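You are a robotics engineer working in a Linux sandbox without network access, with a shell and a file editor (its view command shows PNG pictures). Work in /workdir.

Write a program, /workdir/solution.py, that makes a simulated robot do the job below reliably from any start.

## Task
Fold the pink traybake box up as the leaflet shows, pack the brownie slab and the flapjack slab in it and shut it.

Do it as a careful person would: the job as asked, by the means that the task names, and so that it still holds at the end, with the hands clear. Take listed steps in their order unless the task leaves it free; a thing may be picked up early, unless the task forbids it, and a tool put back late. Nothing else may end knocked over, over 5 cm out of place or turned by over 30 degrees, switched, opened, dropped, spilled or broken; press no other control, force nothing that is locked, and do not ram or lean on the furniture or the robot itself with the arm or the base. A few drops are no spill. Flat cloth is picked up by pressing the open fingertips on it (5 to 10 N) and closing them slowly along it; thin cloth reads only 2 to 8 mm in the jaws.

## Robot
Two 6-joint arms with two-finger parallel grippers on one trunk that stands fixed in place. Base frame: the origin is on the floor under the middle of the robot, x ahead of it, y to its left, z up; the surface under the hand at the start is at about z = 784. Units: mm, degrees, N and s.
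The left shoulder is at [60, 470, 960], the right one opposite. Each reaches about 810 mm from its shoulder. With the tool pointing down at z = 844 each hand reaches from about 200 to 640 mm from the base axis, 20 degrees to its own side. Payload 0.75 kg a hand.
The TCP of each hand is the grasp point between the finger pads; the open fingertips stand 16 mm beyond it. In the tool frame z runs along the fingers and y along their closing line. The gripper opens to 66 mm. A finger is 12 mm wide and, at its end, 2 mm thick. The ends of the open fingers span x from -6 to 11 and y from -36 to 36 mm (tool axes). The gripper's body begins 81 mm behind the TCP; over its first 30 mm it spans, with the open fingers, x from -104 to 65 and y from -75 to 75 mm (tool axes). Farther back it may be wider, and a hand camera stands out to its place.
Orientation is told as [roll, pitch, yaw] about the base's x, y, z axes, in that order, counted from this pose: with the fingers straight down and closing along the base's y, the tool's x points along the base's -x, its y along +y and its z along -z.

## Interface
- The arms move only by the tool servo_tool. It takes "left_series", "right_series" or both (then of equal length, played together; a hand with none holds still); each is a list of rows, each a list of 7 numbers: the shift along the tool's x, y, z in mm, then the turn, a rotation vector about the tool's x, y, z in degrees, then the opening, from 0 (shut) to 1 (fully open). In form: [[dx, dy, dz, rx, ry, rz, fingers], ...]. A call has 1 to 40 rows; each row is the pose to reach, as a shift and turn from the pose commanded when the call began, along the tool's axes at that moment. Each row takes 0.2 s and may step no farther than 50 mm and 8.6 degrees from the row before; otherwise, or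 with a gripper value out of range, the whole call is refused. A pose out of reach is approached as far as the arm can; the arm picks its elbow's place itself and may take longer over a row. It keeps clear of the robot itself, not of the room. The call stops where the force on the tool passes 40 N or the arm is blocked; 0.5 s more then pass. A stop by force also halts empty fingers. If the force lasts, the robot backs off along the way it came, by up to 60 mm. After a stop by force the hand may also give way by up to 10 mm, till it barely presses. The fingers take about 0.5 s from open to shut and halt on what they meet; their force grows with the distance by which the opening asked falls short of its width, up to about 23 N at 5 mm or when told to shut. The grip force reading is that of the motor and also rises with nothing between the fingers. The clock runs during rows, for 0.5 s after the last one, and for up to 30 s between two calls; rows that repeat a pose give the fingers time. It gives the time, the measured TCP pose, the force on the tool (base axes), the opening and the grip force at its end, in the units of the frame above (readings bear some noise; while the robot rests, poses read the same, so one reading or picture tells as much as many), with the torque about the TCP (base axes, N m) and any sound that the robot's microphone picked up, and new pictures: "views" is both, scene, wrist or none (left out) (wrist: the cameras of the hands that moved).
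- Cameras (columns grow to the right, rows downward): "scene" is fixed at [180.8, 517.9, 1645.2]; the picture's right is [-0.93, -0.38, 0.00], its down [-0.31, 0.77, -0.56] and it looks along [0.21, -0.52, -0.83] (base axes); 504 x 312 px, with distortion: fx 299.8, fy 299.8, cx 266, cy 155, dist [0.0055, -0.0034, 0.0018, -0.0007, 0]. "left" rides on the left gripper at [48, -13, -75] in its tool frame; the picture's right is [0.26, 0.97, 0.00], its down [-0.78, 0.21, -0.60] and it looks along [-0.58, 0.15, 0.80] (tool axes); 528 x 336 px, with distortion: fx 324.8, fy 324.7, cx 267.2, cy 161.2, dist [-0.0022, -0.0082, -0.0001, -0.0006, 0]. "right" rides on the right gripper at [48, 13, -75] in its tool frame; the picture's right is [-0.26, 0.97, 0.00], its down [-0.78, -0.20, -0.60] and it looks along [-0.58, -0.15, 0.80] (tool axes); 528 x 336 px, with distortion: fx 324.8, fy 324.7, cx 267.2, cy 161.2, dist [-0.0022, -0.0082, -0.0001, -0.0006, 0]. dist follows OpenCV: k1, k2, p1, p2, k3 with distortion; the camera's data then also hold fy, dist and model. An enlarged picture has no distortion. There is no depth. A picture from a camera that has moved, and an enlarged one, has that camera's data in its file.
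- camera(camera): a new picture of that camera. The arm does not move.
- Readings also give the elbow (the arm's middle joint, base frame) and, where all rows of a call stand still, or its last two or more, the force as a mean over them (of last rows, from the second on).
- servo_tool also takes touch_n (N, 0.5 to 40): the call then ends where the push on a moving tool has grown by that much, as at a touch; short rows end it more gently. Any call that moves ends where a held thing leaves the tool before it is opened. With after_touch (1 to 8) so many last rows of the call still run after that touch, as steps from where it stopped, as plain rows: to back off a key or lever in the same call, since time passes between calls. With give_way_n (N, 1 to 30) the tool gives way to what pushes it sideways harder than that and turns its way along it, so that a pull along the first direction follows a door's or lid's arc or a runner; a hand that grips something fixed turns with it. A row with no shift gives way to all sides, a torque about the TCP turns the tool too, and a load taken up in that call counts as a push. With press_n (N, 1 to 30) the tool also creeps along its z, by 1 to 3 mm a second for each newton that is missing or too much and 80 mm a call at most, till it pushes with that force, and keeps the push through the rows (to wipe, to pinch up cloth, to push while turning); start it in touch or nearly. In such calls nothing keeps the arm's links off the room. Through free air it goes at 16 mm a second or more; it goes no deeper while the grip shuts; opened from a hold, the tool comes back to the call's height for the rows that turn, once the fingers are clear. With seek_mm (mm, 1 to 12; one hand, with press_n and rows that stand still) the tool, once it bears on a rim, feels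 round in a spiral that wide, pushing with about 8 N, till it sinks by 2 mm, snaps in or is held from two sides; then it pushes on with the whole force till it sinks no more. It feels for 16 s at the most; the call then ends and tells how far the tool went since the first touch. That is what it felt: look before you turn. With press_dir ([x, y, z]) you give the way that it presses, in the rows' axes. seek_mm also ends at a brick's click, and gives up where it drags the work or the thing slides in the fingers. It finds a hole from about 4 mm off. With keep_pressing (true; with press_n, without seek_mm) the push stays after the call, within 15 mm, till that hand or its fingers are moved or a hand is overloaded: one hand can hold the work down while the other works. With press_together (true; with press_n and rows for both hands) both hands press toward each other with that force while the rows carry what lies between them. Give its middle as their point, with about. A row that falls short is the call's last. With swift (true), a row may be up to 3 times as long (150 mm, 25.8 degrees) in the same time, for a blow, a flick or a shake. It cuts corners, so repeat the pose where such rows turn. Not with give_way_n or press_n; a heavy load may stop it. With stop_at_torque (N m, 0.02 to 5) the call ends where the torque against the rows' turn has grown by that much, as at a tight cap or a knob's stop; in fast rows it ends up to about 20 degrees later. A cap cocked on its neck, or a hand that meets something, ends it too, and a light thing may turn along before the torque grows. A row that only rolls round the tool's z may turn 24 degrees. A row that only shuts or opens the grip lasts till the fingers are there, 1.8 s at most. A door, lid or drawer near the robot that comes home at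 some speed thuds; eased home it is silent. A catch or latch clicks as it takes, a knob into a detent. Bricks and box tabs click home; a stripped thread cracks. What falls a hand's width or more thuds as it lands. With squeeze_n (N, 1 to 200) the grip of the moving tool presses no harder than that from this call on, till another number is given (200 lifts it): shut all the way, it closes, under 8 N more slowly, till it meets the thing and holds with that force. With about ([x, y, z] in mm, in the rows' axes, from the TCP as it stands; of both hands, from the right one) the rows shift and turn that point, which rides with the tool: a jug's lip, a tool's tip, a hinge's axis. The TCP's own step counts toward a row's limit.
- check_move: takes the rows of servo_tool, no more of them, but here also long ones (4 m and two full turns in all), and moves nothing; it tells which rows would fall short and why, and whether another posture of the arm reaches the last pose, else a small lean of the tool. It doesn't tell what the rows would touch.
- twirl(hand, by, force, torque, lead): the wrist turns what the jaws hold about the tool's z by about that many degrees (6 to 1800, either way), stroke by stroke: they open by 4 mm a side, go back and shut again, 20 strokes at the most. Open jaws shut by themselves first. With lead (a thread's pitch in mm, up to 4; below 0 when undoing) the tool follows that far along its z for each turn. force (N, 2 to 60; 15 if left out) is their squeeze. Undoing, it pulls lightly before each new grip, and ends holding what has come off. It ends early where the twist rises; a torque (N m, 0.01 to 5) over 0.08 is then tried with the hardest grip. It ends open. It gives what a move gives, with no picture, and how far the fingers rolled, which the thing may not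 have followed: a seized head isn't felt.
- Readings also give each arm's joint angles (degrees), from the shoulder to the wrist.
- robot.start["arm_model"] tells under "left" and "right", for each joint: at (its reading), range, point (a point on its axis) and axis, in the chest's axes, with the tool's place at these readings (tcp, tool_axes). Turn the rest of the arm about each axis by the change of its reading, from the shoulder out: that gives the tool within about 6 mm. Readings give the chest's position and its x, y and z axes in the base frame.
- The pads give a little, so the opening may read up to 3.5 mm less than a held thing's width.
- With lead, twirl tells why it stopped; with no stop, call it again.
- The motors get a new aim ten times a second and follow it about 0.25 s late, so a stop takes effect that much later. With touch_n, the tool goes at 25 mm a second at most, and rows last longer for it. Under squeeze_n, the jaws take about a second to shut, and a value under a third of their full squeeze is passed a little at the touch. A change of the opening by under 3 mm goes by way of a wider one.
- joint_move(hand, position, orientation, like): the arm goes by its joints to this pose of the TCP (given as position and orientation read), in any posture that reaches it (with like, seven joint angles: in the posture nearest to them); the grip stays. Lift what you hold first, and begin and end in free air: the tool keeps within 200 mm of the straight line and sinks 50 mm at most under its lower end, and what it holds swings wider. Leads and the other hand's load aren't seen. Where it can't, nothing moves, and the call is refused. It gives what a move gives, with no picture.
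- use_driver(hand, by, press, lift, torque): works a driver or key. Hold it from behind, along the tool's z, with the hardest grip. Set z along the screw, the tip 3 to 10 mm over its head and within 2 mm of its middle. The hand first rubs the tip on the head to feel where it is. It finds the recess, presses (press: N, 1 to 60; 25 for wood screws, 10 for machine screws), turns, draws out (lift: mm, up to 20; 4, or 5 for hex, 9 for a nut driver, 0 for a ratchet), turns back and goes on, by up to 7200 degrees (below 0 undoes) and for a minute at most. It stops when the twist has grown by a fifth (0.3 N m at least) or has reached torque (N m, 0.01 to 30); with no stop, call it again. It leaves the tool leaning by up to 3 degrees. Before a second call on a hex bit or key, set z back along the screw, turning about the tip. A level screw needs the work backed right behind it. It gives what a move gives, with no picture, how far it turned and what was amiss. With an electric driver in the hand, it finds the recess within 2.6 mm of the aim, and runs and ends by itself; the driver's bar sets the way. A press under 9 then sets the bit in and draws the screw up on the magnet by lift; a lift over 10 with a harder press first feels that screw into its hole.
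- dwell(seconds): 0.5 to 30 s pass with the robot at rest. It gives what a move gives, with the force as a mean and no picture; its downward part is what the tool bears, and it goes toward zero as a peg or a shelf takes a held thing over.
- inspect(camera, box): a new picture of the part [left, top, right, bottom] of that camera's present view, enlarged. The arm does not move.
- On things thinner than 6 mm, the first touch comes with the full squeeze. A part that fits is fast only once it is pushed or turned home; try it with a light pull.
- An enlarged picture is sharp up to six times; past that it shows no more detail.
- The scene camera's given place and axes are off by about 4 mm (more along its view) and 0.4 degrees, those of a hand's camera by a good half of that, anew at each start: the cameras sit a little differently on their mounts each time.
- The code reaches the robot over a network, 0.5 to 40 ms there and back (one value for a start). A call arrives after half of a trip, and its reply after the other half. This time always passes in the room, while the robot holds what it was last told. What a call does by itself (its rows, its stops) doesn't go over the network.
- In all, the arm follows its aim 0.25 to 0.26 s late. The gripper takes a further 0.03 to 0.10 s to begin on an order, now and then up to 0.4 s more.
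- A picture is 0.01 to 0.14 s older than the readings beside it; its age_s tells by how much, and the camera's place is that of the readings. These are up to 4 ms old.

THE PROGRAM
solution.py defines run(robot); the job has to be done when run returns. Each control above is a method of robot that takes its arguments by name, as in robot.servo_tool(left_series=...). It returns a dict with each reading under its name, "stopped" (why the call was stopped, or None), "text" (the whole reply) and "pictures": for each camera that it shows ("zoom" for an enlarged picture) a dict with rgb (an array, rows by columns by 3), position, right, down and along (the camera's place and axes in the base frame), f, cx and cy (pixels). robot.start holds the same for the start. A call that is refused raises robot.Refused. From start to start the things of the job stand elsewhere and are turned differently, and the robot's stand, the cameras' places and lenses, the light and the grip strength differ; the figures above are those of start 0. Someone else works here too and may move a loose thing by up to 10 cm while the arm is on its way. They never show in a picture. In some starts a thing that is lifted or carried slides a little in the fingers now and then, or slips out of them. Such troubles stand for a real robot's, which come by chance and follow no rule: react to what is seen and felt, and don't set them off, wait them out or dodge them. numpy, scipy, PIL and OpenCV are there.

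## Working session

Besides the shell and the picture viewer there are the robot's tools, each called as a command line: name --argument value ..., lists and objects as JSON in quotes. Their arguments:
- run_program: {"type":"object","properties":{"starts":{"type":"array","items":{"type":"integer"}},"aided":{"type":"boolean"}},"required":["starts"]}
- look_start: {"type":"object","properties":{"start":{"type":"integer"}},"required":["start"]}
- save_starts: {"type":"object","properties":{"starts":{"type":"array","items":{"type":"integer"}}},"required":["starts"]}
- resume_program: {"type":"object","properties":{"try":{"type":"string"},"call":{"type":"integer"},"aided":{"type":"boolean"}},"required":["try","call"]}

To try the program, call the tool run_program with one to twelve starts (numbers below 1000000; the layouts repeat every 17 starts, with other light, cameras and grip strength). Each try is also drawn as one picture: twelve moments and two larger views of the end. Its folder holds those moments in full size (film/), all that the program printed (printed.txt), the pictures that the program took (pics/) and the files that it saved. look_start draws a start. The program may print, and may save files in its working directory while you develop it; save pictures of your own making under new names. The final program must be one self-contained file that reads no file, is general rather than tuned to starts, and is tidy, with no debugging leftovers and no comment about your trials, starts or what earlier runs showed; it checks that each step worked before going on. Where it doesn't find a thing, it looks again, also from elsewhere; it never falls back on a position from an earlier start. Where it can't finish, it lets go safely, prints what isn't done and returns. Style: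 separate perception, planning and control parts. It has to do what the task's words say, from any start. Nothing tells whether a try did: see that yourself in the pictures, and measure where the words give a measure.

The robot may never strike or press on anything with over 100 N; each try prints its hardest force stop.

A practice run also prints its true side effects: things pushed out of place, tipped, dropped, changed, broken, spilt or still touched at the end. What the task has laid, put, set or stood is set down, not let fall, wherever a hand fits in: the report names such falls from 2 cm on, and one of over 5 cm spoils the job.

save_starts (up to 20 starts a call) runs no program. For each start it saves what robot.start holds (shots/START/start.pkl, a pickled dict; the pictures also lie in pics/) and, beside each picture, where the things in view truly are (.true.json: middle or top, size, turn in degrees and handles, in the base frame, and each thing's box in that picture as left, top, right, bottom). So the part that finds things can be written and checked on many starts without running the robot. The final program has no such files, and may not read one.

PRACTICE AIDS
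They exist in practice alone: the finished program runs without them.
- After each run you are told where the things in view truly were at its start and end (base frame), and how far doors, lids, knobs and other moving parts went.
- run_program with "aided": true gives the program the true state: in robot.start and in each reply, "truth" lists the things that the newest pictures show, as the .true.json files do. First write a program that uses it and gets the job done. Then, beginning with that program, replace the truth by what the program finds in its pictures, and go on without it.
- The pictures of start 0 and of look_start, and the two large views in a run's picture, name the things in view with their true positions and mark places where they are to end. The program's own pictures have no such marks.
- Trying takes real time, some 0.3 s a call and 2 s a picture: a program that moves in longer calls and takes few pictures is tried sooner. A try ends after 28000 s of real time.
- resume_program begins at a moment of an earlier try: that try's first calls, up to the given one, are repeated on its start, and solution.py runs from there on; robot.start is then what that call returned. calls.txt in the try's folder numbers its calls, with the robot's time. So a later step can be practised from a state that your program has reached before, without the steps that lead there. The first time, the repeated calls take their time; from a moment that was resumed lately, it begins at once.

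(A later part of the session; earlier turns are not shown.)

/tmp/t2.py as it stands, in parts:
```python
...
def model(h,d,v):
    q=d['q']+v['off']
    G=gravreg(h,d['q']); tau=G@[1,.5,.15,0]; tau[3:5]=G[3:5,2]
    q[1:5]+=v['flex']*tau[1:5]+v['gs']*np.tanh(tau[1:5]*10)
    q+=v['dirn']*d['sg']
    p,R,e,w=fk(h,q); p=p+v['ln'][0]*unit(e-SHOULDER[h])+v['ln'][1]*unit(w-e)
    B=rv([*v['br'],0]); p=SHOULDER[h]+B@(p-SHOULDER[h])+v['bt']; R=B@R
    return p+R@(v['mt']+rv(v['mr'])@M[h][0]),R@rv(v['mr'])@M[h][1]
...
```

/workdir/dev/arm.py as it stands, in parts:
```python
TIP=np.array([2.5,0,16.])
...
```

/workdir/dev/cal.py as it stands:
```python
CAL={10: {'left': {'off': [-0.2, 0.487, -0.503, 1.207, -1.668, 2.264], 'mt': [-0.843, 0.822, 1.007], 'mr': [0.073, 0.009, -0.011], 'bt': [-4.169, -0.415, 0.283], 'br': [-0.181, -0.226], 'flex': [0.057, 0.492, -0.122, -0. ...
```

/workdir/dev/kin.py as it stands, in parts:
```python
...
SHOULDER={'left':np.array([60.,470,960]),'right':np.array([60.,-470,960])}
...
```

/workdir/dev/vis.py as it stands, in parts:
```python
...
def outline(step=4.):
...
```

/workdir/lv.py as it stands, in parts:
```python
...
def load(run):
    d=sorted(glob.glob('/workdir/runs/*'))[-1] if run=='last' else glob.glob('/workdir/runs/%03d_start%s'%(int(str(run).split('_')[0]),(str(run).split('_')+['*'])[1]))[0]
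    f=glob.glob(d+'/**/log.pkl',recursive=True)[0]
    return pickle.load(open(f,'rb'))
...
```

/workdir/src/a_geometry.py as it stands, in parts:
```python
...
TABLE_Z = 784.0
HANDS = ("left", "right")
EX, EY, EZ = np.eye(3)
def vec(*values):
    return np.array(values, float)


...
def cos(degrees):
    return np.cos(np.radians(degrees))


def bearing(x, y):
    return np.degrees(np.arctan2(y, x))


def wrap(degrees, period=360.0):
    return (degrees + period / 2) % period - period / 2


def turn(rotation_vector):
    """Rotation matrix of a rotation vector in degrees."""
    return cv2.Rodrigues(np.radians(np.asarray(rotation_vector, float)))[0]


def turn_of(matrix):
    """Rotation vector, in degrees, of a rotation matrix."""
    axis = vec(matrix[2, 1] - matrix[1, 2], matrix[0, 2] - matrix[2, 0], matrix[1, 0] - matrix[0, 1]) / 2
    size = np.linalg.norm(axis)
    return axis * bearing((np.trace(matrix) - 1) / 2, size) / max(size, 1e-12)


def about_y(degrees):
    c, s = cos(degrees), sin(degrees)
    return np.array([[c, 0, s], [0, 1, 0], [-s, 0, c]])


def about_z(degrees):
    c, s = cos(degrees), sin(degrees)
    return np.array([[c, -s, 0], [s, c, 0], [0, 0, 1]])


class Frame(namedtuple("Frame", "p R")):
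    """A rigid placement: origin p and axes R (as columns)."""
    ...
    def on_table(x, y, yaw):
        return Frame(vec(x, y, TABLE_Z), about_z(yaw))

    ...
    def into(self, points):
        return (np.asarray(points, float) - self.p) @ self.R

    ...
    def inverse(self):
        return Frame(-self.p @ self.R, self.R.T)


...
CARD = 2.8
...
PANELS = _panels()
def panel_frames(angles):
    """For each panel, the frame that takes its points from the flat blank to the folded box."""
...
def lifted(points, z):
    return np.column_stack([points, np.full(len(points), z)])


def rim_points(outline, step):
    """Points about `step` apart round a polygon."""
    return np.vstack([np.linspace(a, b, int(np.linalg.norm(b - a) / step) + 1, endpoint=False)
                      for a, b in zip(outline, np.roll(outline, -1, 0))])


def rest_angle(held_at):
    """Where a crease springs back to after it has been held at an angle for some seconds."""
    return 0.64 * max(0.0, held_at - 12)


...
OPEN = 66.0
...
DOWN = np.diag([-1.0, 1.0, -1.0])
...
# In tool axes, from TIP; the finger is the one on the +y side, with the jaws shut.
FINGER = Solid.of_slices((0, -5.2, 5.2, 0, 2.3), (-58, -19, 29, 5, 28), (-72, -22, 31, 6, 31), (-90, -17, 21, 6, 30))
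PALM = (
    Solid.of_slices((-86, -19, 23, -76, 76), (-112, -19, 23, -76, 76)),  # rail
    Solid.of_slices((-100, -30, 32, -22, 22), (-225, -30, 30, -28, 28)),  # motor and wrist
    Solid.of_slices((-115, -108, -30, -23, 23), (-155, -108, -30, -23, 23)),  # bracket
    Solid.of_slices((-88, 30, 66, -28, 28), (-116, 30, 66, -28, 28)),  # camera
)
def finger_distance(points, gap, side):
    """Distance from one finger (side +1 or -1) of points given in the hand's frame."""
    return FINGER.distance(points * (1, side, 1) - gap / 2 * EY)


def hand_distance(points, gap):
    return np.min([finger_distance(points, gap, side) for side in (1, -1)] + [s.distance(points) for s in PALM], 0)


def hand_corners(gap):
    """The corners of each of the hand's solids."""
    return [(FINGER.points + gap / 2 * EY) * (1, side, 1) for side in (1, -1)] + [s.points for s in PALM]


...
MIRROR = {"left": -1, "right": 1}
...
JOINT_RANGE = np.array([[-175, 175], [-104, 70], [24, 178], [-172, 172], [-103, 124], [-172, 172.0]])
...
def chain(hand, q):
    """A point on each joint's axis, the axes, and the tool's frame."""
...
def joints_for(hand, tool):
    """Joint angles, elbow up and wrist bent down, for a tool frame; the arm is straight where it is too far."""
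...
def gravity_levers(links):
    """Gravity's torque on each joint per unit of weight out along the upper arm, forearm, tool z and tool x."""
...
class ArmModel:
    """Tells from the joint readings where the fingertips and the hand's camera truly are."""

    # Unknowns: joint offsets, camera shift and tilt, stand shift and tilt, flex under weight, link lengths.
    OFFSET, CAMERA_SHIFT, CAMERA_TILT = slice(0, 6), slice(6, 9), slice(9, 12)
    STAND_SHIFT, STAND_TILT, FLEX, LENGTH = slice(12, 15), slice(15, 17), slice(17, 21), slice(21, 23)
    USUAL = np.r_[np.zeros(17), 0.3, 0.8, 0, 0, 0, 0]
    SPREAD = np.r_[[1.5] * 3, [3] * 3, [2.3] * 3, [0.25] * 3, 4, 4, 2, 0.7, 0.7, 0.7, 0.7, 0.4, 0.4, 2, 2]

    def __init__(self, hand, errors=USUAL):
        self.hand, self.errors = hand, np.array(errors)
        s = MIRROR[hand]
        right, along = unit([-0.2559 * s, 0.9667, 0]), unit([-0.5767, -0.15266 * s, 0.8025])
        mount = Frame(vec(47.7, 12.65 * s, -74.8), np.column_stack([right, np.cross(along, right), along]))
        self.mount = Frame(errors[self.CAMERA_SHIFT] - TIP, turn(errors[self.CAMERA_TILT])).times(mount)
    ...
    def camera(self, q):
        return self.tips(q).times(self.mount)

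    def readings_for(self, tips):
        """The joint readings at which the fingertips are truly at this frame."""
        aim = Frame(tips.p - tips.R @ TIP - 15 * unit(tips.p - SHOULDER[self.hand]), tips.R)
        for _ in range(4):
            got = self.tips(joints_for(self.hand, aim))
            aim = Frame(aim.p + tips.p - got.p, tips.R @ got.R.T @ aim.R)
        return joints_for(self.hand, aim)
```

View /workdir/pics/m.png

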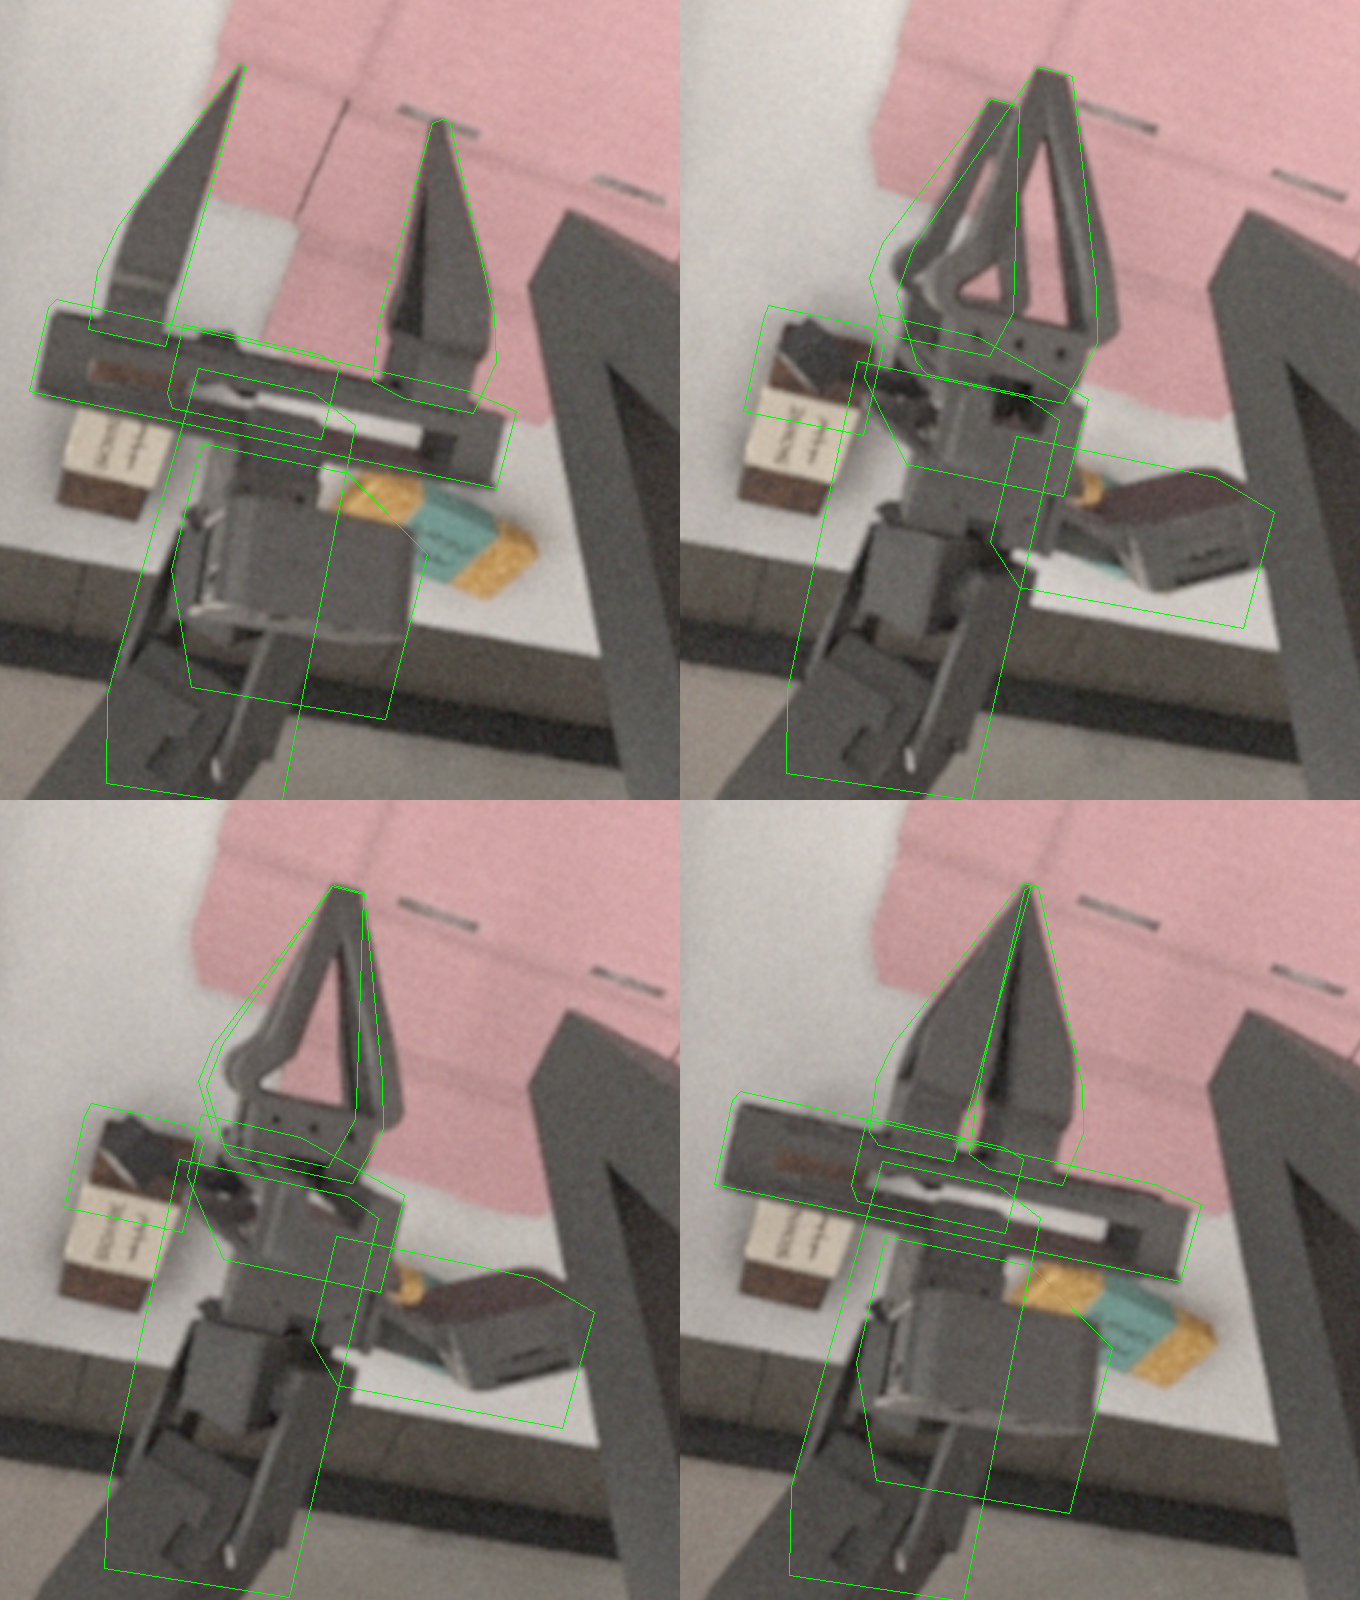

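```bash
cd /workdir && python3 - <<'EOF'
s=open('src/a_geometry.py').read()
s=s.replace("(-58, -19, 29, 5, 28), (-72, -22, 31, 6, 31), (-90, -17, 21, 6, 30))","(-58, -23, 26, 5, 27), (-72, -27, 28, 6, 30), (-90, -19, 19, 6, 30))")
s=s.replace("np.r_[np.zeros(17), 0.3, 0.8, 0, 0, 0, 0]","np.r_[np.zeros(17), 0, 0.3, 0, 0, -1.5, -0.7]")
open('src/a_geometry.py','w').write(s)
EOF
cat > src/c_planning.py <<'EOF'


# =============================================================================
# Planning
# =============================================================================

class Pose(namedtuple("Pose", "p R gap force", defaults=(OPEN, np.zeros(3)))):
    """Where the fingertips' midpoint is, the tool's axes, the opening, and the force that the hand is to exert."""

    def placed(self, frame):
        return Pose(frame.out(self.p), frame.R @ self.R, self.gap, frame.R @ self.force)

    def shifted(self, x=0.0, y=0.0, z=0.0):
        return self._replace(p=self.p + (x, y, z))

    def at_height(self, z):
        return self.shifted(z=z - self.p[2])

    def opened(self, gap):
        return self._replace(gap=gap)

    def pressing(self, newtons):
        return self._replace(force=-newtons * EZ)

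    def toward(self, other, t):
        return Pose(self.p + t * (other.p - self.p), self.R @ turn(t * turn_of(self.R.T @ other.R)),
                    self.gap + t * (other.gap - self.gap), self.force + t * (other.force - self.force))


def facing(camera, lean_x=0.0, lean_y=0.0):
    """Tool axes with the hand's camera at this bearing and the wrist leaning toward +x and +y by these angles."""
    return turn([-lean_y, lean_x, 0]) @ about_z(camera - 180) @ DOWN


def finger_at(point, R, side, gap=OPEN):
    """The pose with the tip of one finger at a point."""
    return Pose(point - side * gap / 2 * R[:, 1], R, gap)


def resting_on(point, R, gap=0.0):
    """The pose with the fingertips over a point and their lowest corner at its height."""
    corners = np.vstack(hand_corners(gap)[:2]) @ R.T
    return Pose(vec(*point) - corners[:, 2].min() * EZ, R, gap)


def against(name, angles, spot, R, gap, sides):
    """The pose in which the given fingers bear on the outside of a panel, their tips at or behind a spot of it."""
    frame = panel_frames(angles)[name]
    normal = frame.R[:, 2]
    pose = finger_at(frame.out([*spot, 0]), R, np.mean(sides), gap)
    ends = np.vstack([(FINGER.points[:4] + gap / 2 * EY) * (1, side, 1) for side in sides])
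    pose = pose.shifted(*(-normal * frame.into(ends @ R.T + pose.p)[:, 2].max()))
    rim = frame.out(lifted(rim_points(PANELS[name].outline, 2.0), 0))
    back = np.arange(0, 40, 0.25)
    local = (rim - pose.p + back[:, None, None] * normal) @ R
    clear = np.min([finger_distance(local, gap, side) for side in sides], (0, 2)) >= 0
    return pose.shifted(*(-normal * back[np.argmax(clear)]))


def spot_on(name, along, out):
    """The point of a flat panel at a place along its crease and a distance out from it."""
    panel = PANELS[name]
    return (panel.hinge + panel.outward * out + np.abs(np.cross(panel.outward, EZ)) * along)[:2]


class Pinch:
    """Lifts a flat panel: one fingertip stands just inside the crease, the other grips the free edge, the hand rolls."""

    START_ROLL = -2.5  # sets the outer fingertip a card's thickness lower than the inner one
    EDGE_ROOM = 3.5

    def __init__(self, name, along, width, camera):
        self.outward = PANELS[name].outward
        self.upright = facing(camera)
        self.inner_side = -np.sign(self.upright[:, 1] @ self.outward)
        self.foot = vec(*spot_on(name, along, width + self.EDGE_ROOM - OPEN), CARD)

    def pose(self, roll=START_ROLL, gap=OPEN):
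        R = turn(np.cross(self.outward, EZ) * roll) @ self.upright
        return finger_at(self.foot + self.outward * (OPEN - gap) / 2, R, self.inner_side, gap)


def scoop(name, stages, along, width, leans):
    """Paths that slip one finger under a raised free edge, and carry the panel through stages of crease angles."""
    outward = PANELS[name].outward
    side = np.sign(leans[0][:, 1] @ outward)
    edge = panel_frames(stages[0])[name].out([*spot_on(name, along, width), 0])
    low = vec(edge[0], edge[1], max(2.5, edge[2] - 14))
    entry = [finger_at(low + outward * reach, leans[0], side) for reach in (11, -4)]
    spot = spot_on(name, along, width - 11)
    return entry, [against(name, angles, spot, R, OPEN, [side]) for angles, R in zip(stages[1:], leans[1:])]


def blend(*stages, step=10.0):
    """Sets of crease angles that lead through the given ones in small steps."""
    out = [stages[0]]
    for goal in stages[1:]:
        start = out[-1]
        count = int(np.ceil(max(abs(goal[name] - start[name]) for name in goal) / step))
        out += [{**start, **{name: start[name] + (goal[name] - start[name]) * i / count for name in goal}}
                for i in range(1, count + 1)]
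    return out


def side_fold(side, angles):
    name = f"{side} side"
    sx = PANELS[name].outward[0]
    stages = blend(angles, {name: 135})
    return scoop(name, stages, 25, 59.2, [facing(-90, 22 * sx, 12)] * len(stages))


def ear_fold(name, angles, to):
    panel = PANELS[name]
    sx, sy = np.sign(panel.outline[0])
    R = facing(-90, -4, 8 if sy < 0 else 12)
    stages = blend({**angles, name: angles[name] - 16}, {name: to}, step=12)
    return [against(name, stage, spot_on(name, 122 * sx, 36), R, 0.0, [1, -1]) for stage in stages]


def front_raise(angles):
    stages = blend(angles, {"front wall": 30, "wall top": 10, "inner wall": angles["inner wall"] + 6},
                   {"front wall": 91, "wall top": 33, "inner wall": 29}, step=8)
    return scoop("inner wall", stages, 0, 55.6, [facing(180, -5, y) for y in np.linspace(-26, -48, len(stages))])


def front_roll():
    """One finger holds the front wall upright from outside while the other turns the inner wall down inside it."""
    path = []
    for fold, lean in ((50, 48), (70, 45), (90, 38), (110, 30), (130, 22), (150, 13), (165, 6), (178, 2)):
        inner = panel_frames({"front wall": 90, "wall top": fold / 2, "inner wall": fold / 2})["inner wall"]
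        tip = inner.out([*spot_on("inner wall", 0, 38), 0])
        R = facing(180, -6, -lean)
        gap = (tip[1] + 77.9) / cos(lean)
        path.append(finger_at(tip, R, np.sign(R[1, 1]), min(gap, OPEN)))
    return path
EOF
cat > src/d_control.py <<'EOF'


# =============================================================================
# Control
# =============================================================================

class Trouble(Exception):
    """A step didn't work."""


def tool_frame(reading, hand):
    roll, pitch, yaw = reading[f"{hand}_orientation"]
    return Frame(vec(*reading[f"{hand}_position"]), about_z(yaw) @ about_y(pitch) @ turn(roll * EX) @ DOWN)


def roll_pitch_yaw(R):
    M = R @ DOWN
    return [bearing(M[2, 2], M[2, 1]), bearing(np.hypot(M[0, 0], M[1, 0]), -M[2, 0]), bearing(M[0, 0], M[1, 0])]


class Arm:
    """Turns wanted poses into commands that allow for the soft joints' sag, friction and give."""

    FRICTION = vec(0.11, 0.83, 0.42, 0.19, 0.2, 0.24)  # degrees by which a moving joint trails
    GIVE = vec(0.75, 0.216, 0.252, 0.73, 1.0, 5.0)  # degrees per N m
    SAG = np.array([[0, 0, 0, 0], [1, 0.45, 0.15, 0], [0, 0.5, 0.05, 0], [0, 0, 0.48, -0.07], [0, 0, 0.35, -0.04],
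                    [0, 0, 0, -0.15]])

    def __init__(self, hand, reading):
        self.hand, self.model = hand, ArmModel(hand)
        self.read(reading)
        self.restart(tool_frame(reading, hand), self.width)

    def read(self, reading):
        joints = np.delete(reading[f"{self.hand}_joint angles"], 2)
        from_tool = joints_for(self.hand, tool_frame(reading, self.hand))
        self.joints = (joints + from_tool) / 2 if np.abs(joints - from_tool).max() < 0.5 else joints
        self.width = reading[f"{self.hand}_grip_width"]

    def restart(self, commanded, gap):
        """Carries on from where the arm is."""
        self.commanded, self.aim, self.trim, self.way = commanded, self.joints, np.zeros(6), np.zeros(6)
        self.pose = Pose(*self.tips, min(gap, OPEN))

    @property
    def tips(self):
        return self.model.tips(self.joints)

    def command(self, pose, moving=True):
        """The tool frame to ask for next, so that the hand gets to a pose."""
        aim = self.model.readings_for(pose)
        links = chain(self.hand, aim)
        torque = np.cross(links.axes, (pose.p - links.points) / 1000) @ pose.force
        sag = np.sum(gravity_levers(links) * self.SAG, 1)
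        aim = aim + self.GIVE * torque
        self.way = np.clip(self.way + (aim - self.aim) / 0.05, -1, 1) * moving
        self.aim, self.pose = aim, pose
        return chain(self.hand, aim - sag + self.FRICTION * self.way + self.trim).tool


class Rig:
    """Moves both arms along paths of true poses in the base frame."""

    MAX_ROWS, MAX_SHIFT, MAX_TURN = 40, 48.0, 8.3

    def __init__(self, robot):
        self.robot, self.reply = robot, robot.start
        self.arms = {hand: Arm(hand, robot.start) for hand in HANDS}

    def take(self, reply):
        self.reply = reply
        for arm in self.arms.values():
            arm.read(reply)

    def move(self, left=None, right=None, step=30.0, spin=6.5, **options):
        """Runs the hands through their poses together, by `step` mm and `spin` degrees a row at most."""
        paths = {hand: [self.arms[hand].pose] + path for hand, path in zip(HANDS, (left, right)) if path}
        poses = {hand: [] for hand in paths}
        for i in range(1, max(map(len, paths.values()))):
            legs = {hand: (path[min(i, len(path)) - 1], path[min(i, len(path) - 1)]) for hand, path in paths.items()}
            count = int(np.ceil(max(max(np.linalg.norm(b.p - a.p) / step, np.linalg.norm(turn_of(a.R.T @ b.R)) / spin,
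                                        np.linalg.norm(b.force - a.force) / 7, abs(b.gap - a.gap) / 34, 1)
                                    for a, b in legs.values())))
            for hand, (a, b) in legs.items():
                poses[hand] += [a.toward(b, k / count) for k in range(1, count + 1)]
        for hand, path in poses.items():
            if not all(reachable(self.arms[hand].model, pose) for pose in path):
                raise Trouble(f"the {hand} hand can't reach that far")
        commands = {}
        for hand, path in poses.items():
            arm = self.arms[hand]
            commands[hand] = [Pose(*arm.command(pose), pose.gap) for pose in path + path[-1:]]
            commands[hand].append(Pose(*arm.command(path[-1], moving=False), path[-1].gap))
        self._send(self._within_limits(commands), options)

    def _within_limits(self, commands):
        """Splits the steps that are longer than a row may be."""
        out = {hand: [Pose(*self.arms[hand].commanded, path[0].gap)] for hand, path in commands.items()}
        for row in zip(*commands.values()):
            legs = [(path[-1], goal) for path, goal in zip(out.values(), row)]
            count = int(np.ceil(max(max(np.linalg.norm(b.p - a.p) / self.MAX_SHIFT,
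                                        np.linalg.norm(turn_of(a.R.T @ b.R)) / self.MAX_TURN, 1) for a, b in legs)))
            for path, (a, b) in zip(out.values(), legs):
                path += [a.toward(b, k / count) for k in range(1, count + 1)]
        return {hand: path[1:] for hand, path in out.items()}

    def _send(self, commands, options):
        while any(commands.values()):
            series = {}
            for hand, path in commands.items():
                start = self.arms[hand].commanded
                series[hand] = np.array([[*start.into(pose.p), *turn_of(start.R.T @ pose.R),
                                          np.clip(pose.gap / OPEN, 0, 1)] for pose in path[:self.MAX_ROWS]])
            small_turn = np.all([np.linalg.norm(rows[:, 3:6], axis=1) < 45 for rows in series.values()], 0)
            count = len(small_turn) if small_turn.all() else int(np.argmin(small_turn))
            self.take(self.robot.servo_tool(
                **{f"{hand}_series": rows[:count].tolist() for hand, rows in series.items()}, **options))
            if self.reply["stopped"] or "out of reach" in self.reply["text"]:
                for hand in commands:
                    self.arms[hand].restart(tool_frame(self.reply, hand), commands[hand][0].gap)
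                raise Trouble(self.reply["stopped"] or "a pose was out of reach")
            for hand, path in commands.items():
                self.arms[hand].commanded = Frame(*path[count - 1][:2])
                del path[:count]

    def swing(self, **goals):
        """Takes hands through free air to far poses, turning each joint evenly."""
        ends = {hand: (self.arms[hand].model.readings_for(self.arms[hand].pose),
                       self.arms[hand].model.readings_for(goal)) for hand, goal in goals.items()}
        count = int(max(np.abs((b - a) / (4, 4, 6, 7, 7, 7)).max() for a, b in ends.values())) + 1
        paths = {}
        for hand, (a, b) in ends.items():
            start, goal = self.arms[hand].pose, goals[hand]
            paths[hand] = [Pose(start.p + t * (goal.p - start.p), self.arms[hand].model.tips(a + t * (b - a)).R, goal.gap)
                           for t in np.arange(1, count + 1) / count]
        self.move(**paths, step=42, spin=8)

    def settle(self, *hands):
        """Takes out what the hands, in free air, still miss their poses by."""
        for hand in hands:
            arm = self.arms[hand]
            miss = arm.aim - arm.joints
            arm.trim, arm.aim = arm.trim + miss, arm.joints
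        self.move(**{hand: [self.arms[hand].pose] for hand in hands})

    def wait(self, seconds):
        self.take(self.robot.dwell(seconds=seconds))
EOF
cat >> src/a_geometry.py <<'EOF'


def reachable(model, tips):
    q = model.readings_for(tips)
    return bool(np.all(q > JOINT_RANGE[:, 0]) and np.all(q < JOINT_RANGE[:, 1]))
EOF
cat > src/e_job.py <<'EOF'


class Job:
    CLEAR = 110.0  # fingertip height at which a hand passes over the walls
    HOLD = 18.0  # force with which a hand holds the box down

    def __init__(self, robot):
        self.rig = Rig(robot)
        self.box = None
        self.angles = {name: 0.0 for name in PANELS if name != "base"}

    # ---- moves in the box's frame ----

    def pose(self, hand):
        return self.rig.arms[hand].pose.placed(self.box.inverse())

    def move(self, hand, *path, **options):
        self.rig.move(**{hand: [pose.placed(self.box) for pose in path]}, **options)

    def rise(self, hand, height=CLEAR):
        pose = self.pose(hand).pressing(0)
        if pose.p[2] < height - 1:
            self.move(hand, pose, pose.shifted(z=8), pose.at_height(height))

    def hover(self, hand, pose, height=CLEAR):
        self.rise(hand, height)
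        self.rig.swing(**{hand: pose.at_height(height).placed(self.box)})

    def hold(self, hand, x, y, R, force=HOLD):
        pose = resting_on((x, y, CARD), R)
        self.hover(hand, pose)
        self.move(hand, pose.shifted(z=14), pose.shifted(z=5), pose, pose.pressing(force))

    def park(self, *hands):
        self.rig.swing(**{hand: Pose(vec(340, -430 * MIRROR[hand], TABLE_Z + 220), facing(180)) for hand in hands})

    # ---- steps ----

    def survey(self):
        self.park(*HANDS)
        self.look()

    def square_up(self):
        goal = Frame.on_table(395, 185, 0)
        self.hold("left", 0, 170, facing(180, -10, 15), 8)
        self.hold("right", 0, -115, facing(200, -15, -30), 8)
        self.slide(goal, HANDS)
        for hand in HANDS:
            self.rise(hand)
        self.look()

    def slide(self, goal, hands):
        frames = [Frame.on_table(*(self.box.p + t * (goal.p - self.box.p))[:2], self.box.yaw + t * wrap(goal.yaw - self.box.yaw))
                  for t in np.linspace(0, 1, 6)[1:]]
        self.rig.move(**{hand: [self.pose(hand).placed(frame) for frame in frames] for hand in hands}, step=12, spin=3)
        self.box = goal

    def pinch(self, name, along, width, camera, roll):
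        self.moving = [name]
        plan = Pinch(name, along, width, camera)
        down = plan.pose()
        self.hover("left", down, 70)
        self.move("left", down.shifted(z=18), down.shifted(z=10))
        self.rig.settle("left")
        self.move("left", down.shifted(z=3), down, down.pressing(20), step=5)
        self.move("left", *[down.pressing(20).opened(0)] * 2, squeeze_n=12)
        gap = self.rig.arms["left"].width
        self.move("left", *[plan.pose(a, gap).pressing(18).opened(0) for a in np.linspace(0, roll, int(roll / 3))])
        self.look()
        self.rig.wait(3)
        loose = plan.pose(roll)
        self.move("left", loose.pressing(8), loose.pressing(8), loose, loose.shifted(z=10), plan.pose().shifted(z=70), squeeze_n=200)
        self.look()

    def start_creases(self):
        self.pinch("near side", 0, 59.2, -90, 31)
        self.pinch("far side", 0, 59.2, -90, 31)
        self.pinch("inner wall", 0, 55.6, 180, 31)

    def sweep(self, hand, entry, path, seconds):
        self.hover(hand, entry[0])
        self.move(hand, entry[0].shifted(z=22), entry[0].shifted(z=10))
        self.rig.settle(hand)
        self.move(hand, *entry, *path[:2], step=4)
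        self.move(hand, *path[2:], step=15)
        self.look()
        self.rig.wait(seconds)

    def fold_sides(self):
        self.hold("right", 8, -50, facing(-90, -8, -42))
        for side in ("near", "far"):
            self.moving = [f"{side} side"]
            entry, path = side_fold(side, self.angles)
            self.sweep("left", entry, path, 12)
            self.move("left", *path[:3:-1])
            self.look()
            self.rise("left")

    def fold_ear(self, name, to, seconds):
        self.moving = [name]
        path = ear_fold(name, self.angles, to)
        self.hover("left", path[0], 90)
        self.move("left", *path, step=15)
        self.look()
        self.rig.wait(seconds)
        self.move("left", *path[:len(path) // 2 - 1:-1])
        self.look()
        self.rise("left", 90)

    def fold_back_ears(self):
        for side in ("far", "near"):
            self.fold_ear(f"{side} back ear", 145, 8)

    def fold_front_ears(self):
        self.hold("right", 0, -128, facing(-90, -8, -42))
        for side in ("near", "far"):
            self.fold_ear(f"{side} front ear", 132, 8)

    def raise_front(self):
        self.rise("right")
        self.hold("left", 0, 22, facing(-90, 0, 15))
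        self.look()
        self.moving = ["front wall", "wall top", "inner wall"]
        entry, path = front_raise(self.angles)
        self.sweep("right", entry, path, 8)
        self.move("right", *path[:len(path) // 2:-1], path[len(path) // 2].shifted(y=-20))
        self.look()
EOF
cat > dev/harness.py <<'EOF'


# ---------------- dev harness ----------------
import pickle, base64, zlib, sys, traceback
np.set_printoptions(precision=1, suppress=True, linewidth=200)
LOG = []; CKPT = {}
def freeze(x):
    if isinstance(x, Proxy): return ('@robot',)
    if isinstance(x, tuple) and hasattr(x, '_fields'): return ('@nt', type(x).__name__, [freeze(v) for v in x])
    if isinstance(x, dict): return {k: freeze(v) for k, v in x.items() if k not in ('pictures', 'truth')}
    if isinstance(x, list): return [freeze(v) for v in x]
    if type(x).__name__ in globals() and hasattr(x, '__dict__'): return ('@ob', type(x).__name__, freeze(x.__dict__))
    return x
def thaw(x, robot):
    if isinstance(x, tuple) and x and isinstance(x[0], str):
        if x[0] == '@robot': return robot
        if x[0] == '@nt': return globals()[x[1]](*[thaw(v, robot) for v in x[2]])
        if x[0] == '@ob':
            o = object.__new__(globals()[x[1]]); o.__dict__.update(thaw(x[2], robot)); return o
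    if isinstance(x, dict): return {k: thaw(v, robot) for k, v in x.items()}
    if isinstance(x, list): return [thaw(v, robot) for v in x]
    return x
def tname(n): return n.replace('pink traybake box ', '').replace('pink traybake box', 'base').replace('left', 'near').replace('right', 'far').replace('lid ', '')
def short(n): return ''.join(w[0] for w in n.split()).upper() if n not in ('flap', 'front wall') else n[:2].upper()
CENTRE = {'base': (0, 0), 'near front ear': (-111, -102.7), 'far front ear': (111, -102.7), 'near back ear': (-111, 102.6), 'far back ear': (111, 102.6), 'inner wall': (0, -171.8), 'wall top': (0, -139.1), 'front wall': (0, -106.2), 'near side': (-111.1, 0), 'far side': (111.1, 0), 'near wing': (-99.4, 210.7), 'far wing': (99.4, 210.7), 'back wall': (0, 106.2), 'lid': (0, 207.3), 'flap': (0, 303.5)}
def true_state(truth, old):
    T = {tname(t['name']): t for t in truth}
    ang = {n: T[n]['now'] if n in T and 'now' in T[n] else old.get(n, 0.) for n in PANELS if n != 'base'}
    F = panel_frames(ang); ns = [n for n in CENTRE if n in T]
    if len(ns) < 3: return None, ang, T
    a = np.array([complex(*F[n].out([*CENTRE[n], 1.4])[:2]) for n in ns]); b = np.array([complex(*T[n]['centre'][:2]) for n in ns])
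    r = np.sum((b - b.mean()) * np.conj(a - a.mean())); r /= abs(r); c = b.mean() - r * a.mean()
    return Frame.on_table(c.real, c.imag, np.degrees(np.angle(r))), ang, T
def state_text(box, ang, old={}):
    return '(%.1f %.1f %.1f) ' % (*box.p[:2], box.yaw) + ' '.join('%s=%.0f' % (short(n), a) for n, a in ang.items() if abs(a - old.get(n, 0)) > 1)
class Proxy:
    def __init__(s, robot, n): s._r = robot; s.n = n; s.start = robot.start; s.Refused = robot.Refused; s.job = None; s.last = robot.start; s.tag = ''
    def __getattr__(s, name):
        def call(**kw):
            r = getattr(s._r, name)(**kw); s.n += 1; s.last = r
            if not DRY: LOG.append({'n': s.n, 'tag': s.tag, 'call': name, 'kw': kw, 'r': dict(r), 'job': freeze(s.job) if r.get('pictures') else None})
            if r.get('sound') or 'heard' in r.get('text', ''): print('  SOUND', s.n, [l for l in r['text'].split('\n') if 'sound' in l or 'heard' in l])
            if r.get('stopped') or 'out of reach' in r.get('text', ''): print('  STOP', s.n, [l for l in r['text'].split('\n') if 'reach' in l or 'stopped' in l])
            return r
        return call
def snap(job, half=190, at=(0, 20, 40), tag=None):
    rb = job.rig.robot; c = job.sc; d = job.box.out(at) - c['position']; z = d @ c['along']
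    u = [c['cx'] + c['f'] * (d @ c['right']) / z, c['cy'] + c['f'] * (d @ c['down']) / z]; k = c['f'] * half / z
    return rb.inspect(camera='scene', box=[int(x) for x in (max(0, u[0] - k), max(0, u[1] - k * .62), min(504, u[0] + k), min(312, u[1] + k * .62))])
def true_look(job, *a, **k):
    rb = job.rig.robot
    if getattr(job, 'sc', None) is None:
        r = rb.camera(camera='scene'); job.sc = {k: np.array(v) for k, v in r['pictures']['scene'].items() if k in ('position', 'right', 'down', 'along', 'f', 'cx', 'cy')}
    else: r = snap(job, 290, (0, 50, 30))
    box, ang, T = true_state(r['truth'], job.angles)
    print('  %d look %s%s' % (rb.n, state_text(box, ang, job.angles), ' tilt %s' % T['base']['tilt'] if T.get('base', {}).get('tilt') else ''))
    job.box, job.angles = box, ang
_move = Rig.move
def noisy_move(rig, left=None, right=None, **k):
    _move(rig, left, right, **k); job = rig.robot.job
    if VERBOSE and job and job.box:
        for h, p in zip(HANDS, (left, right)):
            a = rig.arms[h]; e = (a.tips.p - a.pose.p) @ job.box.R
            if p and (VERBOSE > 1 or np.abs(e).max() > 2.5): print('  %d %s %s err %s F%s w%.0f' % (rig.robot.n, h[0], job.box.into(a.tips.p).round().astype(int), e, np.round(np.array(rig.reply[h + '_force']) @ job.box.R).astype(int), a.width))
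Rig.move = noisy_move
DRY = False; VERBOSE = 1; BLOB = None; CALS = None
def run(robot):
    so = sys.stdout
    if not DRY: sys.stdout = open('out.txt', 'w')
    try:
        if BLOB:
            n, st = pickle.loads(zlib.decompress(base64.b64decode(BLOB))); rb = Proxy(robot, n); job = thaw(st, rb)
        else:
            rb = Proxy(robot, 0); job = Job(rb)
            if CALS:
                for h, a in job.rig.arms.items(): a.model = ArmModel(h, np.array(CALS[h])); a.restart(a.commanded, a.width)
        rb.job = job
        if DRY: robot.attach(job)
        for step in STEPS:
            name = step if isinstance(step, str) else step.__name__; rb.tag = name
            print('==', name, 'call', rb.n, 't %.0f' % job.rig.reply['clock'])
            getattr(job, step)() if isinstance(step, str) else step(job)
            CKPT[name] = (rb.n, freeze(job))
        print('== end call', rb.n, 't %.0f' % job.rig.reply['clock'])
    except Exception as e:
        print('EXC', repr(e), [(f.name, f.lineno) for f in traceback.extract_tb(e.__traceback__)][1:])
        if not DRY: true_look(job)
    finally:
        if not DRY: pickle.dump(LOG, open('log.pkl', 'wb')); pickle.dump(CKPT, open('ckpt.pkl', 'wb')); sys.stdout.close(); sys.stdout = so
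EOF
cat > mk.py <<'EOF'
"""mk.py EXP.py [RUN STEP] : build a dev solution.py (optionally resuming after STEP of RUN)"""
import sys,glob,pickle,base64,zlib,numpy as np
s=''.join(open(f).read() for f in sorted(glob.glob('/workdir/src/*.py')))+open('/workdir/dev/harness.py').read()
exec(open('/workdir/dev/cal.py').read())
s+='CAL28=%r\n'%{h:np.concatenate([CAL[28][h][k] for k in ('off','mt','mr','bt','br','flex','ln')]).tolist() for h in ('left','right')}
if len(sys.argv)>2:
    r=sys.argv[2].split('_')+['*']; d=glob.glob('/workdir/runs/%03d_start%s'%(int(r[0]),r[1]))[0]; c=pickle.load(open(d+'/ckpt.pkl','rb'))[sys.argv[3]]
    s+='BLOB=%r\n'%base64.b64encode(zlib.compress(pickle.dumps(c))); print('resume',d.split('/')[-1],'call',c[0])
open('/workdir/solution.py','w').write(s+open(sys.argv[1]).read()); compile(s,'s','exec')
EOF
cat > dry.py <<'EOF'
"""dry.py [x y yaw]: run the built solution.py on a fake robot, report clearances"""
import sys,pickle,numpy as np
G={'__name__':'sol'}; exec(compile(open('/workdir/solution.py').read(),'solution.py','exec'),G); globals().update({k:v for k,v in G.items() if k[0]!='_'})
G['DRY']=True; G['VERBOSE']=0
def surf(P):
    h=ConvexHull(P); E={tuple(sorted((s[i],s[j]))) for s in h.simplices for i,j in ((0,1),(1,2),(0,2))}
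    return np.vstack([np.linspace(P[a],P[b],int(np.linalg.norm(P[a]-P[b])/12)+2) for a,b in E])
FS=surf(FINGER.points); PS=np.vstack([surf(s.points) for s in PALM])
def pts(p): return np.vstack([(FS+p.gap/2*EY)*(1,s,1) for s in (1,-1)]+[PS])@p.R.T+p.p
def fill(o):
    g=np.mgrid[o[:,0].min():o[:,0].max():10,o[:,1].min():o[:,1].max():10].reshape(2,-1).T
    return lifted(np.vstack([rim_points(o,4),[p for p in g if cv2.pointPolygonTest(o.astype('float32'),tuple(map(float,p)),False)>=0] or o]),1.4)
PP={n:fill(p.outline) for n,p in PANELS.items()}
FR=[]
class Fake:
    Refused=RuntimeError
    def __init__(s): s.start=pickle.load(open('/workdir/shots/11/start.pkl','rb'))
    def attach(s,job): s.job=job
    def dwell(s,**k): return {}
F=Fake(); SEQ={}
_c=Arm.command
def command(a,pose,moving=True):
    SEQ.setdefault(a.hand,[]).append(pose); return _c(a,pose,moving)
Arm.command=command
def send(rig,commands,options):
    job=F.job; n=len(next(iter(SEQ.values()))); W={}
    def note(k,v,lim):
        if v<lim: W[k]=min(W.get(k,1e9),v)
    fr=panel_frames(job.angles); mv=getattr(job,'moving',[])
    for i in range(n):
        P={h:SEQ[h][i] if h in SEQ else rig.arms[h].pose for h in HANDS}
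        P={h:p.opened(60) if p.gap==0 and 'pinch' in [f.name for f in traceback.extract_stack()] and h=='left' else p for h,p in P.items()}
        note('hands',hand_distance((pts(P['left'])-P['right'].p)@P['right'].R,P['right'].gap).min(),15)
        for h in SEQ:
            p=P[h]; X=pts(p); q=rig.arms[h].model.readings_for(p)
            note(h[0]+'.elbow',q[2],36); note(h[0]+'.q4',q[4],20); note(h[0]+'.q4max',124-q[4],5); note(h[0]+'.q3',172-abs(q[3]),50); note(h[0]+'.q5',172-abs(q[5]),12)
            note(h[0]+'.platform',np.maximum(X[:,0]-182,X[:,2]-833).min(),20); note(h[0]+'.palmz',X[-len(PS):,2].min()-784,25)
            note(h[0]+'.leaflet',(590+(X[:,2]-784)*.35-X[:,0]).min(),0)
            if job.box:
                for m in PANELS:
                    Q=fr[m].out(PP[m])
                    if m in mv or Q[:,2].max()<4: continue
                    note(h[0]+':'+short(m),hand_distance((job.box.out(Q)-p.p)@p.R,p.gap).min()-1.4,5)
    st=[f for f in traceback.extract_stack() if f.filename=='solution.py' and f.name not in('run','move','noisy_move')]
    F.t=getattr(F,'t',0)+.2*len(next(iter(commands.values())))+.5; rig.reply={'clock':F.t}
    if W: print('  ','/'.join('%s:%d'%(f.name,f.lineno) for f in st[-2:]),' '.join('%s=%.0f'%kv for kv in W.items()))
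    FR.append((P,job.box,dict(job.angles),st[-1].name))
    for h,c in commands.items():
        a=rig.arms[h]; a.commanded=Frame(*c[-1][:2]); a.joints=a.model.readings_for(a.pose); a.width=60 if options.get('squeeze_n',200)<100 else a.pose.gap
    SEQ.clear()
Rig._send=send
def wait(rig,s):
    job=F.job; F.t+=s
    for m in getattr(job,'moving',[]): job.angles[m]=max(job.angles[m],rest_angle(LAST.get(m,31) if s>3 else 31))
Rig.wait=wait
LAST={}; _a=G['against']
def ag(name,angles,*a): LAST.update(angles); return _a(name,angles,*a)
G['against']=ag
def look(job,*a,**k):
    if job.box is None: job.box=Frame.on_table(455,19,-4)
    elif len(sys.argv)>3 and not hasattr(F,'done'): job.box=Frame.on_table(*map(float,sys.argv[1:4])); F.done=1
Job.look=look; G['snap']=lambda *a,**k:None; G['true_look']=look
G['run'](F)
EOF
cat > dev/x1.py <<'EOF'
Job.look=true_look; CALS=CAL28
STEPS=['survey','square_up','start_creases','fold_sides','fold_back_ears','fold_front_ears','raise_front']
EOF
python3 mk.py dev/x1.py && time python3 dry.py
```

```text
== survey call 0 t 0
== square_up call 0 t 4
   square_up:622/hold:608 r.q4=18
   square_up:623/slide:631 r.q4=18
== start_creases call 0 t 24
   start_creases:653/pinch:644 l.q5=6
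   start_creases:653/pinch:648 l.q5=6
   hover:603/swing:565 hands=-19
   start_creases:654/pinch:639 hands=-22
   pinch:640/settle:573 hands=-22
   start_creases:654/pinch:641 hands=-24
   start_creases:654/pinch:642 hands=-22
   start_creases:654/pinch:644 hands=-23
   start_creases:654/pinch:648 hands=-23
== fold_sides call 0 t 83
   hover:603/swing:565 hands=-26
   fold_sides:666/hold:608 hands=-24 r.palmz=24
   hover:602/rise:599 hands=-23
   hover:603/swing:565 hands=-25 l.q5=5
EXC Trouble("the left hand can't reach that far") [('fold_sides', 670), ('sweep', 658), ('move', 594), ('noisy_move', 763), ('move', 517)]
real	0m2.574s
user	0m2.510s
sys	0m0.137s
```

```bash
cd /workdir && cat > design.py <<'EOF'
"""offline design helpers: exec this, then worst(L,R,angles,moving,boxes)"""
import glob,itertools,sys
exec(''.join(open(f).read() for f in sorted(glob.glob('/workdir/src/*.py'))))
np.set_printoptions(precision=1,suppress=True,linewidth=200)
_s=open('/workdir/dry.py').read(); exec(_s[_s.index('def surf'):_s.index('FR=[]')])
MOD={h:ArmModel(h) for h in HANDS}
def short(n): return ''.join(w[0] for w in n.split()).upper() if n not in ('flap', 'front wall') else n[:2].upper()
A0={n:0. for n in PANELS if n!='base'}
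BA=[(385,170,0),(410,170,0),(410,215,0),(385,215,0)]
def worst(L,R,angles,moving=(),boxes=BA):
    W={}
    def note(k,v): W[k]=min(W.get(k,1e9),v)
    fr=panel_frames(angles); n=max(len(L),len(R))
    for i in range(n):
        if L and R:
            a,b=L[min(i,len(L)-1)],R[min(i,len(R)-1)]; note('hands',hand_distance((pts(a)-b.p)@b.R,b.gap).min()-5)
    for h,path in zip(HANDS,(L,R)):
        for p in path:
            X=pts(p); note(h[0]+'.palmz',X[-len(PS):,2].min()-15)
            for m in PANELS:
                Q=fr[m].out(PP[m])
                if m in moving or Q[:,2].max()<4: continue
                note(h[0]+':'+short(m),2*(hand_distance((Q-p.p)@p.R,p.gap).min()-1.4))
            for b in boxes:
                B=Frame.on_table(*b); w=p.placed(B); q=joints_for(h,Frame(w.p-w.R@TIP,w.R)); Y=B.out(X)
                note(h[0]+'.reach',597-np.linalg.norm(w.p-215.7*w.R[:,2]-SHOULDER[h])); note(h[0]+'.q4',1.5*(q[4]-10)); note(h[0]+'.q4max',2*(124-q[4])); note(h[0]+'.q3',140-abs(q[3])); note(h[0]+'.q5',165-abs(q[5]))
                note(h[0]+'.platform',np.maximum(Y[:,0]-182,Y[:,2]-833).min()-5); note(h[0]+'.leaflet',(615+(Y[:,2]-784)*.35-Y[:,0]).min())
    return sorted(W.items(),key=lambda kv:kv[1])
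def best(f,*grids,top=5):
    o=[(a,f(*a)) for a in itertools.product(*grids)]
    o.sort(key=lambda x:sum(np.exp(-v/5) for k,v in x[1]))
    for a,w in o[:top]: print(' ',a,' '.join('%s=%.0f'%kv for kv in w[:5]))
EOF
cat > /tmp/d1.py <<'EOF'
exec(open('/workdir/design.py').read())
for n,w in (('near side',59.2),('far side',59.2),('inner wall',55.6),('flap',49.6)):
    print(n); best(lambda c,al:worst([Pinch(n,al,w,c).pose(a) for a in (-2.5,15,31)],[],A0,[n]),(90,-90) if 'side' in n else (0,180),(-20,0,30),top=2)
for n,w,al in (('near wing',51.3,222),('far wing',51.3,222),('flap',49.6,0)):
    print(n); best(lambda c:worst([Pinch(n,al,w,c).pose(a) for a in (-2.5,15,31,45,55)],[],A0,[n]),(90,-90) if 'wing' in n else (0,180),top=2)
print('holder'); best(lambda c,lx,ly:worst([],[resting_on((8,-50,2.8),facing(c,lx,ly))],{**A0,'near side':81,'far side':81}),(-90,-120,-60,-150),(0,-8,-16),(-35,-42,-48))
for side,sx in (('near',-1),('far',1)):
    n=side+' side'; A={**A0,n:11,('far' if sx<0 else 'near')+' side':11 if sx<0 else 81}; st=blend(A,{n:135},step=45); print(n)
    def f(c,lx,ly,al,hx):
        e,p=scoop(n,st,al,59.2,[facing(c,lx*sx,ly)]*len(st)); return worst(e[:1]+p,[resting_on((hx,-50,2.8),facing(-90,-8,-42))],A,[n])
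    best(f,(90,-90),(18,),(0,12,22),(25,45),(8,20) if sx<0 else (8,0))
EOF
python3 /tmp/d1.py
```

```text
near side
  (90, -20) l.platform=21 l.palmz=39 l.q4=44 l.q4max=88 l.q5=105
  (90, 0) l.platform=21 l.palmz=39 l.q4=42 l.q4max=91 l.q5=102
far side
  (90, 0) l.q4=27 l.reach=37 l.palmz=39 l.leaflet=44 l.q3=97
  (90, -20) l.reach=26 l.q4=30 l.palmz=39 l.leaflet=44 l.q4max=95
inner wall
  (180, -20) l.reach=15 l.q4=35 l.palmz=39 l.q4max=87 l.q3=99
  (180, 0) l.reach=3 l.q4=39 l.palmz=39 l.q4max=78 l.q3=100
flap
  (180, 30) l.palmz=39 l.q4=48 l.q3=102 l.leaflet=104 l.q5=124
  (180, 0) l.palmz=39 l.q4=44 l.q3=101 l.q5=121 l.platform=132
near wing
  (90,) l.palmz=2 l.q4=27 l.platform=30 l.q4max=50 l.q5=78
  (-90,) l.palmz=2 l.q4=27 l.platform=30 l.q4max=50 l.q5=54
far wing
  (90,) l.q3=-29 l.q4=-7 l.palmz=2 l.leaflet=56 l.q5=79
  (-90,) l.q3=-31 l.q4=-7 l.palmz=2 l.q5=12 l.leaflet=56
flap
  (180,) l.palmz=2 l.q4=44 l.q3=88 l.q4max=93 l.q5=105
  (0,) l.q5=-11 l.palmz=2 l.q4=43 l.q3=88 l.platform=90
holder
  (-60, -8, -42) r.reach=5 r.palmz=9 r:NFE=16 r.q4=25 r:FFE=43
  (-90, -8, -42) r.reach=5 r.palmz=9 r:NFE=18 r:FFE=25 r.q4=25
  (-120, -8, -42) r.reach=5 r.palmz=8 r:NFE=22 r.q4=25 r:FFE=27
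  (-150, -8, -42) r.reach=5 r.palmz=5 r:NFE=22 r.q4=25 r:FFE=52
  (-150, -16, -42) r.palmz=5 r:NFE=6 r.q4=10 r.reach=18 r:NS=47
near side
  (90, 18, 12, 45, 8) l.platform=-0 l.q4=1 r.reach=5 r.palmz=9 hands=15
  (90, 18, 12, 25, 8) l.platform=-0 hands=3 l.q4=3 r.reach=5 r.palmz=9
  (90, 18, 0, 45, 20) r.reach=-2 l.platform=1 hands=2 r.palmz=9 l.q4=25
  (90, 18, 0, 25, 20) r.reach=-2 l.platform=1 hands=1 r.palmz=9 r.q4=28
  (90, 18, 12, 45, 20) r.reach=-2 l.platform=-0 l.q4=1 r.palmz=9 hands=16
far side
  (-90, 18, 12, 45, 8) r.reach=5 r.palmz=9 l.leaflet=10 r:NFE=18 l.reach=21
  (90, 18, 12, 45, 8) r.reach=5 r.palmz=9 l.leaflet=10 r:NFE=18 hands=20
  (-90, 18, 22, 45, 8) r.reach=5 r.palmz=9 l.leaflet=9 r:NFE=18 r.q4=25
  (-90, 18, 22, 25, 8) r.reach=5 r.palmz=9 l.leaflet=9 r:NFE=18 r.q4=25
  (90, 18, 22, 45, 8) r.reach=5 l.leaflet=8 r.palmz=9 r:NFE=18 r.q4=25
```

```bash
cd /workdir && cat > ed.py <<'EOF'
def ed(f,*pairs):
    import glob
    p=glob.glob('/workdir/src/%s_*.py'%f)[0] if len(f)==1 else '/workdir/'+f
    s=open(p).read()
    for a,b in zip(pairs[::2],pairs[1::2]):
        if isinstance(a,tuple):
            i=s.index(a[0]); j=s.index(a[1],i+1) if a[1] else len(s); s=s[:i]+b+s[j:]
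        else:
            assert a in s,('missing',a); s=s.replace(a,b)
    open(p,'w').write(s)
EOF
python3 - <<'EOF'
from ed import ed
ed('c','scoop(name, stages, 25, 59.2, [facing(-90, 22 * sx, 12)] * len(stages))','scoop(name, stages, 45, 59.2, [facing(90, 20 * sx, 8 + 4 * sx)] * len(stages))',
 'facing(-90, -4, 8 if sy < 0 else 12)','facing(180, -4, 12 if sy < 0 else 8)')
ed('e','59.2, -90, 31','59.2, 90, 31','"inner wall", 0, 55.6','"inner wall", -12, 55.6',
'''            self.rise(hand)
        self.look()
''','''            self.rise(hand)
        self.park("right")
        self.look()
''','''        self.hold("right", 8, -50''','''        self.hover("left", Pose(vec(-80, 90, 0), facing(90)))
        self.hold("right", 8, -50''')
EOF
python3 mk.py dev/x1.py && python3 dry.py
```

```text
== survey call 0 t 0
== square_up call 0 t 4
   square_up:622/hold:608 r.q4=18
   square_up:623/slide:632 r.q4=18
== start_creases call 0 t 28
== fold_sides call 0 t 86
   fold_sides:668/hold:608 r.palmz=24
   fold_sides:672/sweep:659 l.platform=14
   sweep:660/settle:573 l.platform=14
   fold_sides:672/sweep:661 l.platform=10
   fold_sides:672/sweep:662 hands=1
   fold_sides:673 hands=1
   fold_sides:672/sweep:661 l.leaflet=-3
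== fold_back_ears call 0 t 156
== fold_front_ears call 0 t 196
   hover:602/rise:599 r.palmz=24
   fold_front_ears:693/hold:608 r.palmz=24 r:IW=4
   fold_front_ears:695/fold_ear:681 hands=-4
   fold_front_ears:695/fold_ear:684 hands=-4
   fold_ear:686/rise:599 hands=4
   hover:603/swing:565 hands=-4
   fold_front_ears:695/fold_ear:681 hands=10
   fold_front_ears:695/fold_ear:684 hands=11
   fold_ear:686/rise:599 hands=8
== raise_front call 0 t 241
   raise_front:698/rise:599 hands=7 r.palmz=24 r:IW=4
   hover:602/rise:599 hands=8
   raise_front:703/sweep:662 hands=7
   raise_front:704 hands=7
== end call 0 t 279
```

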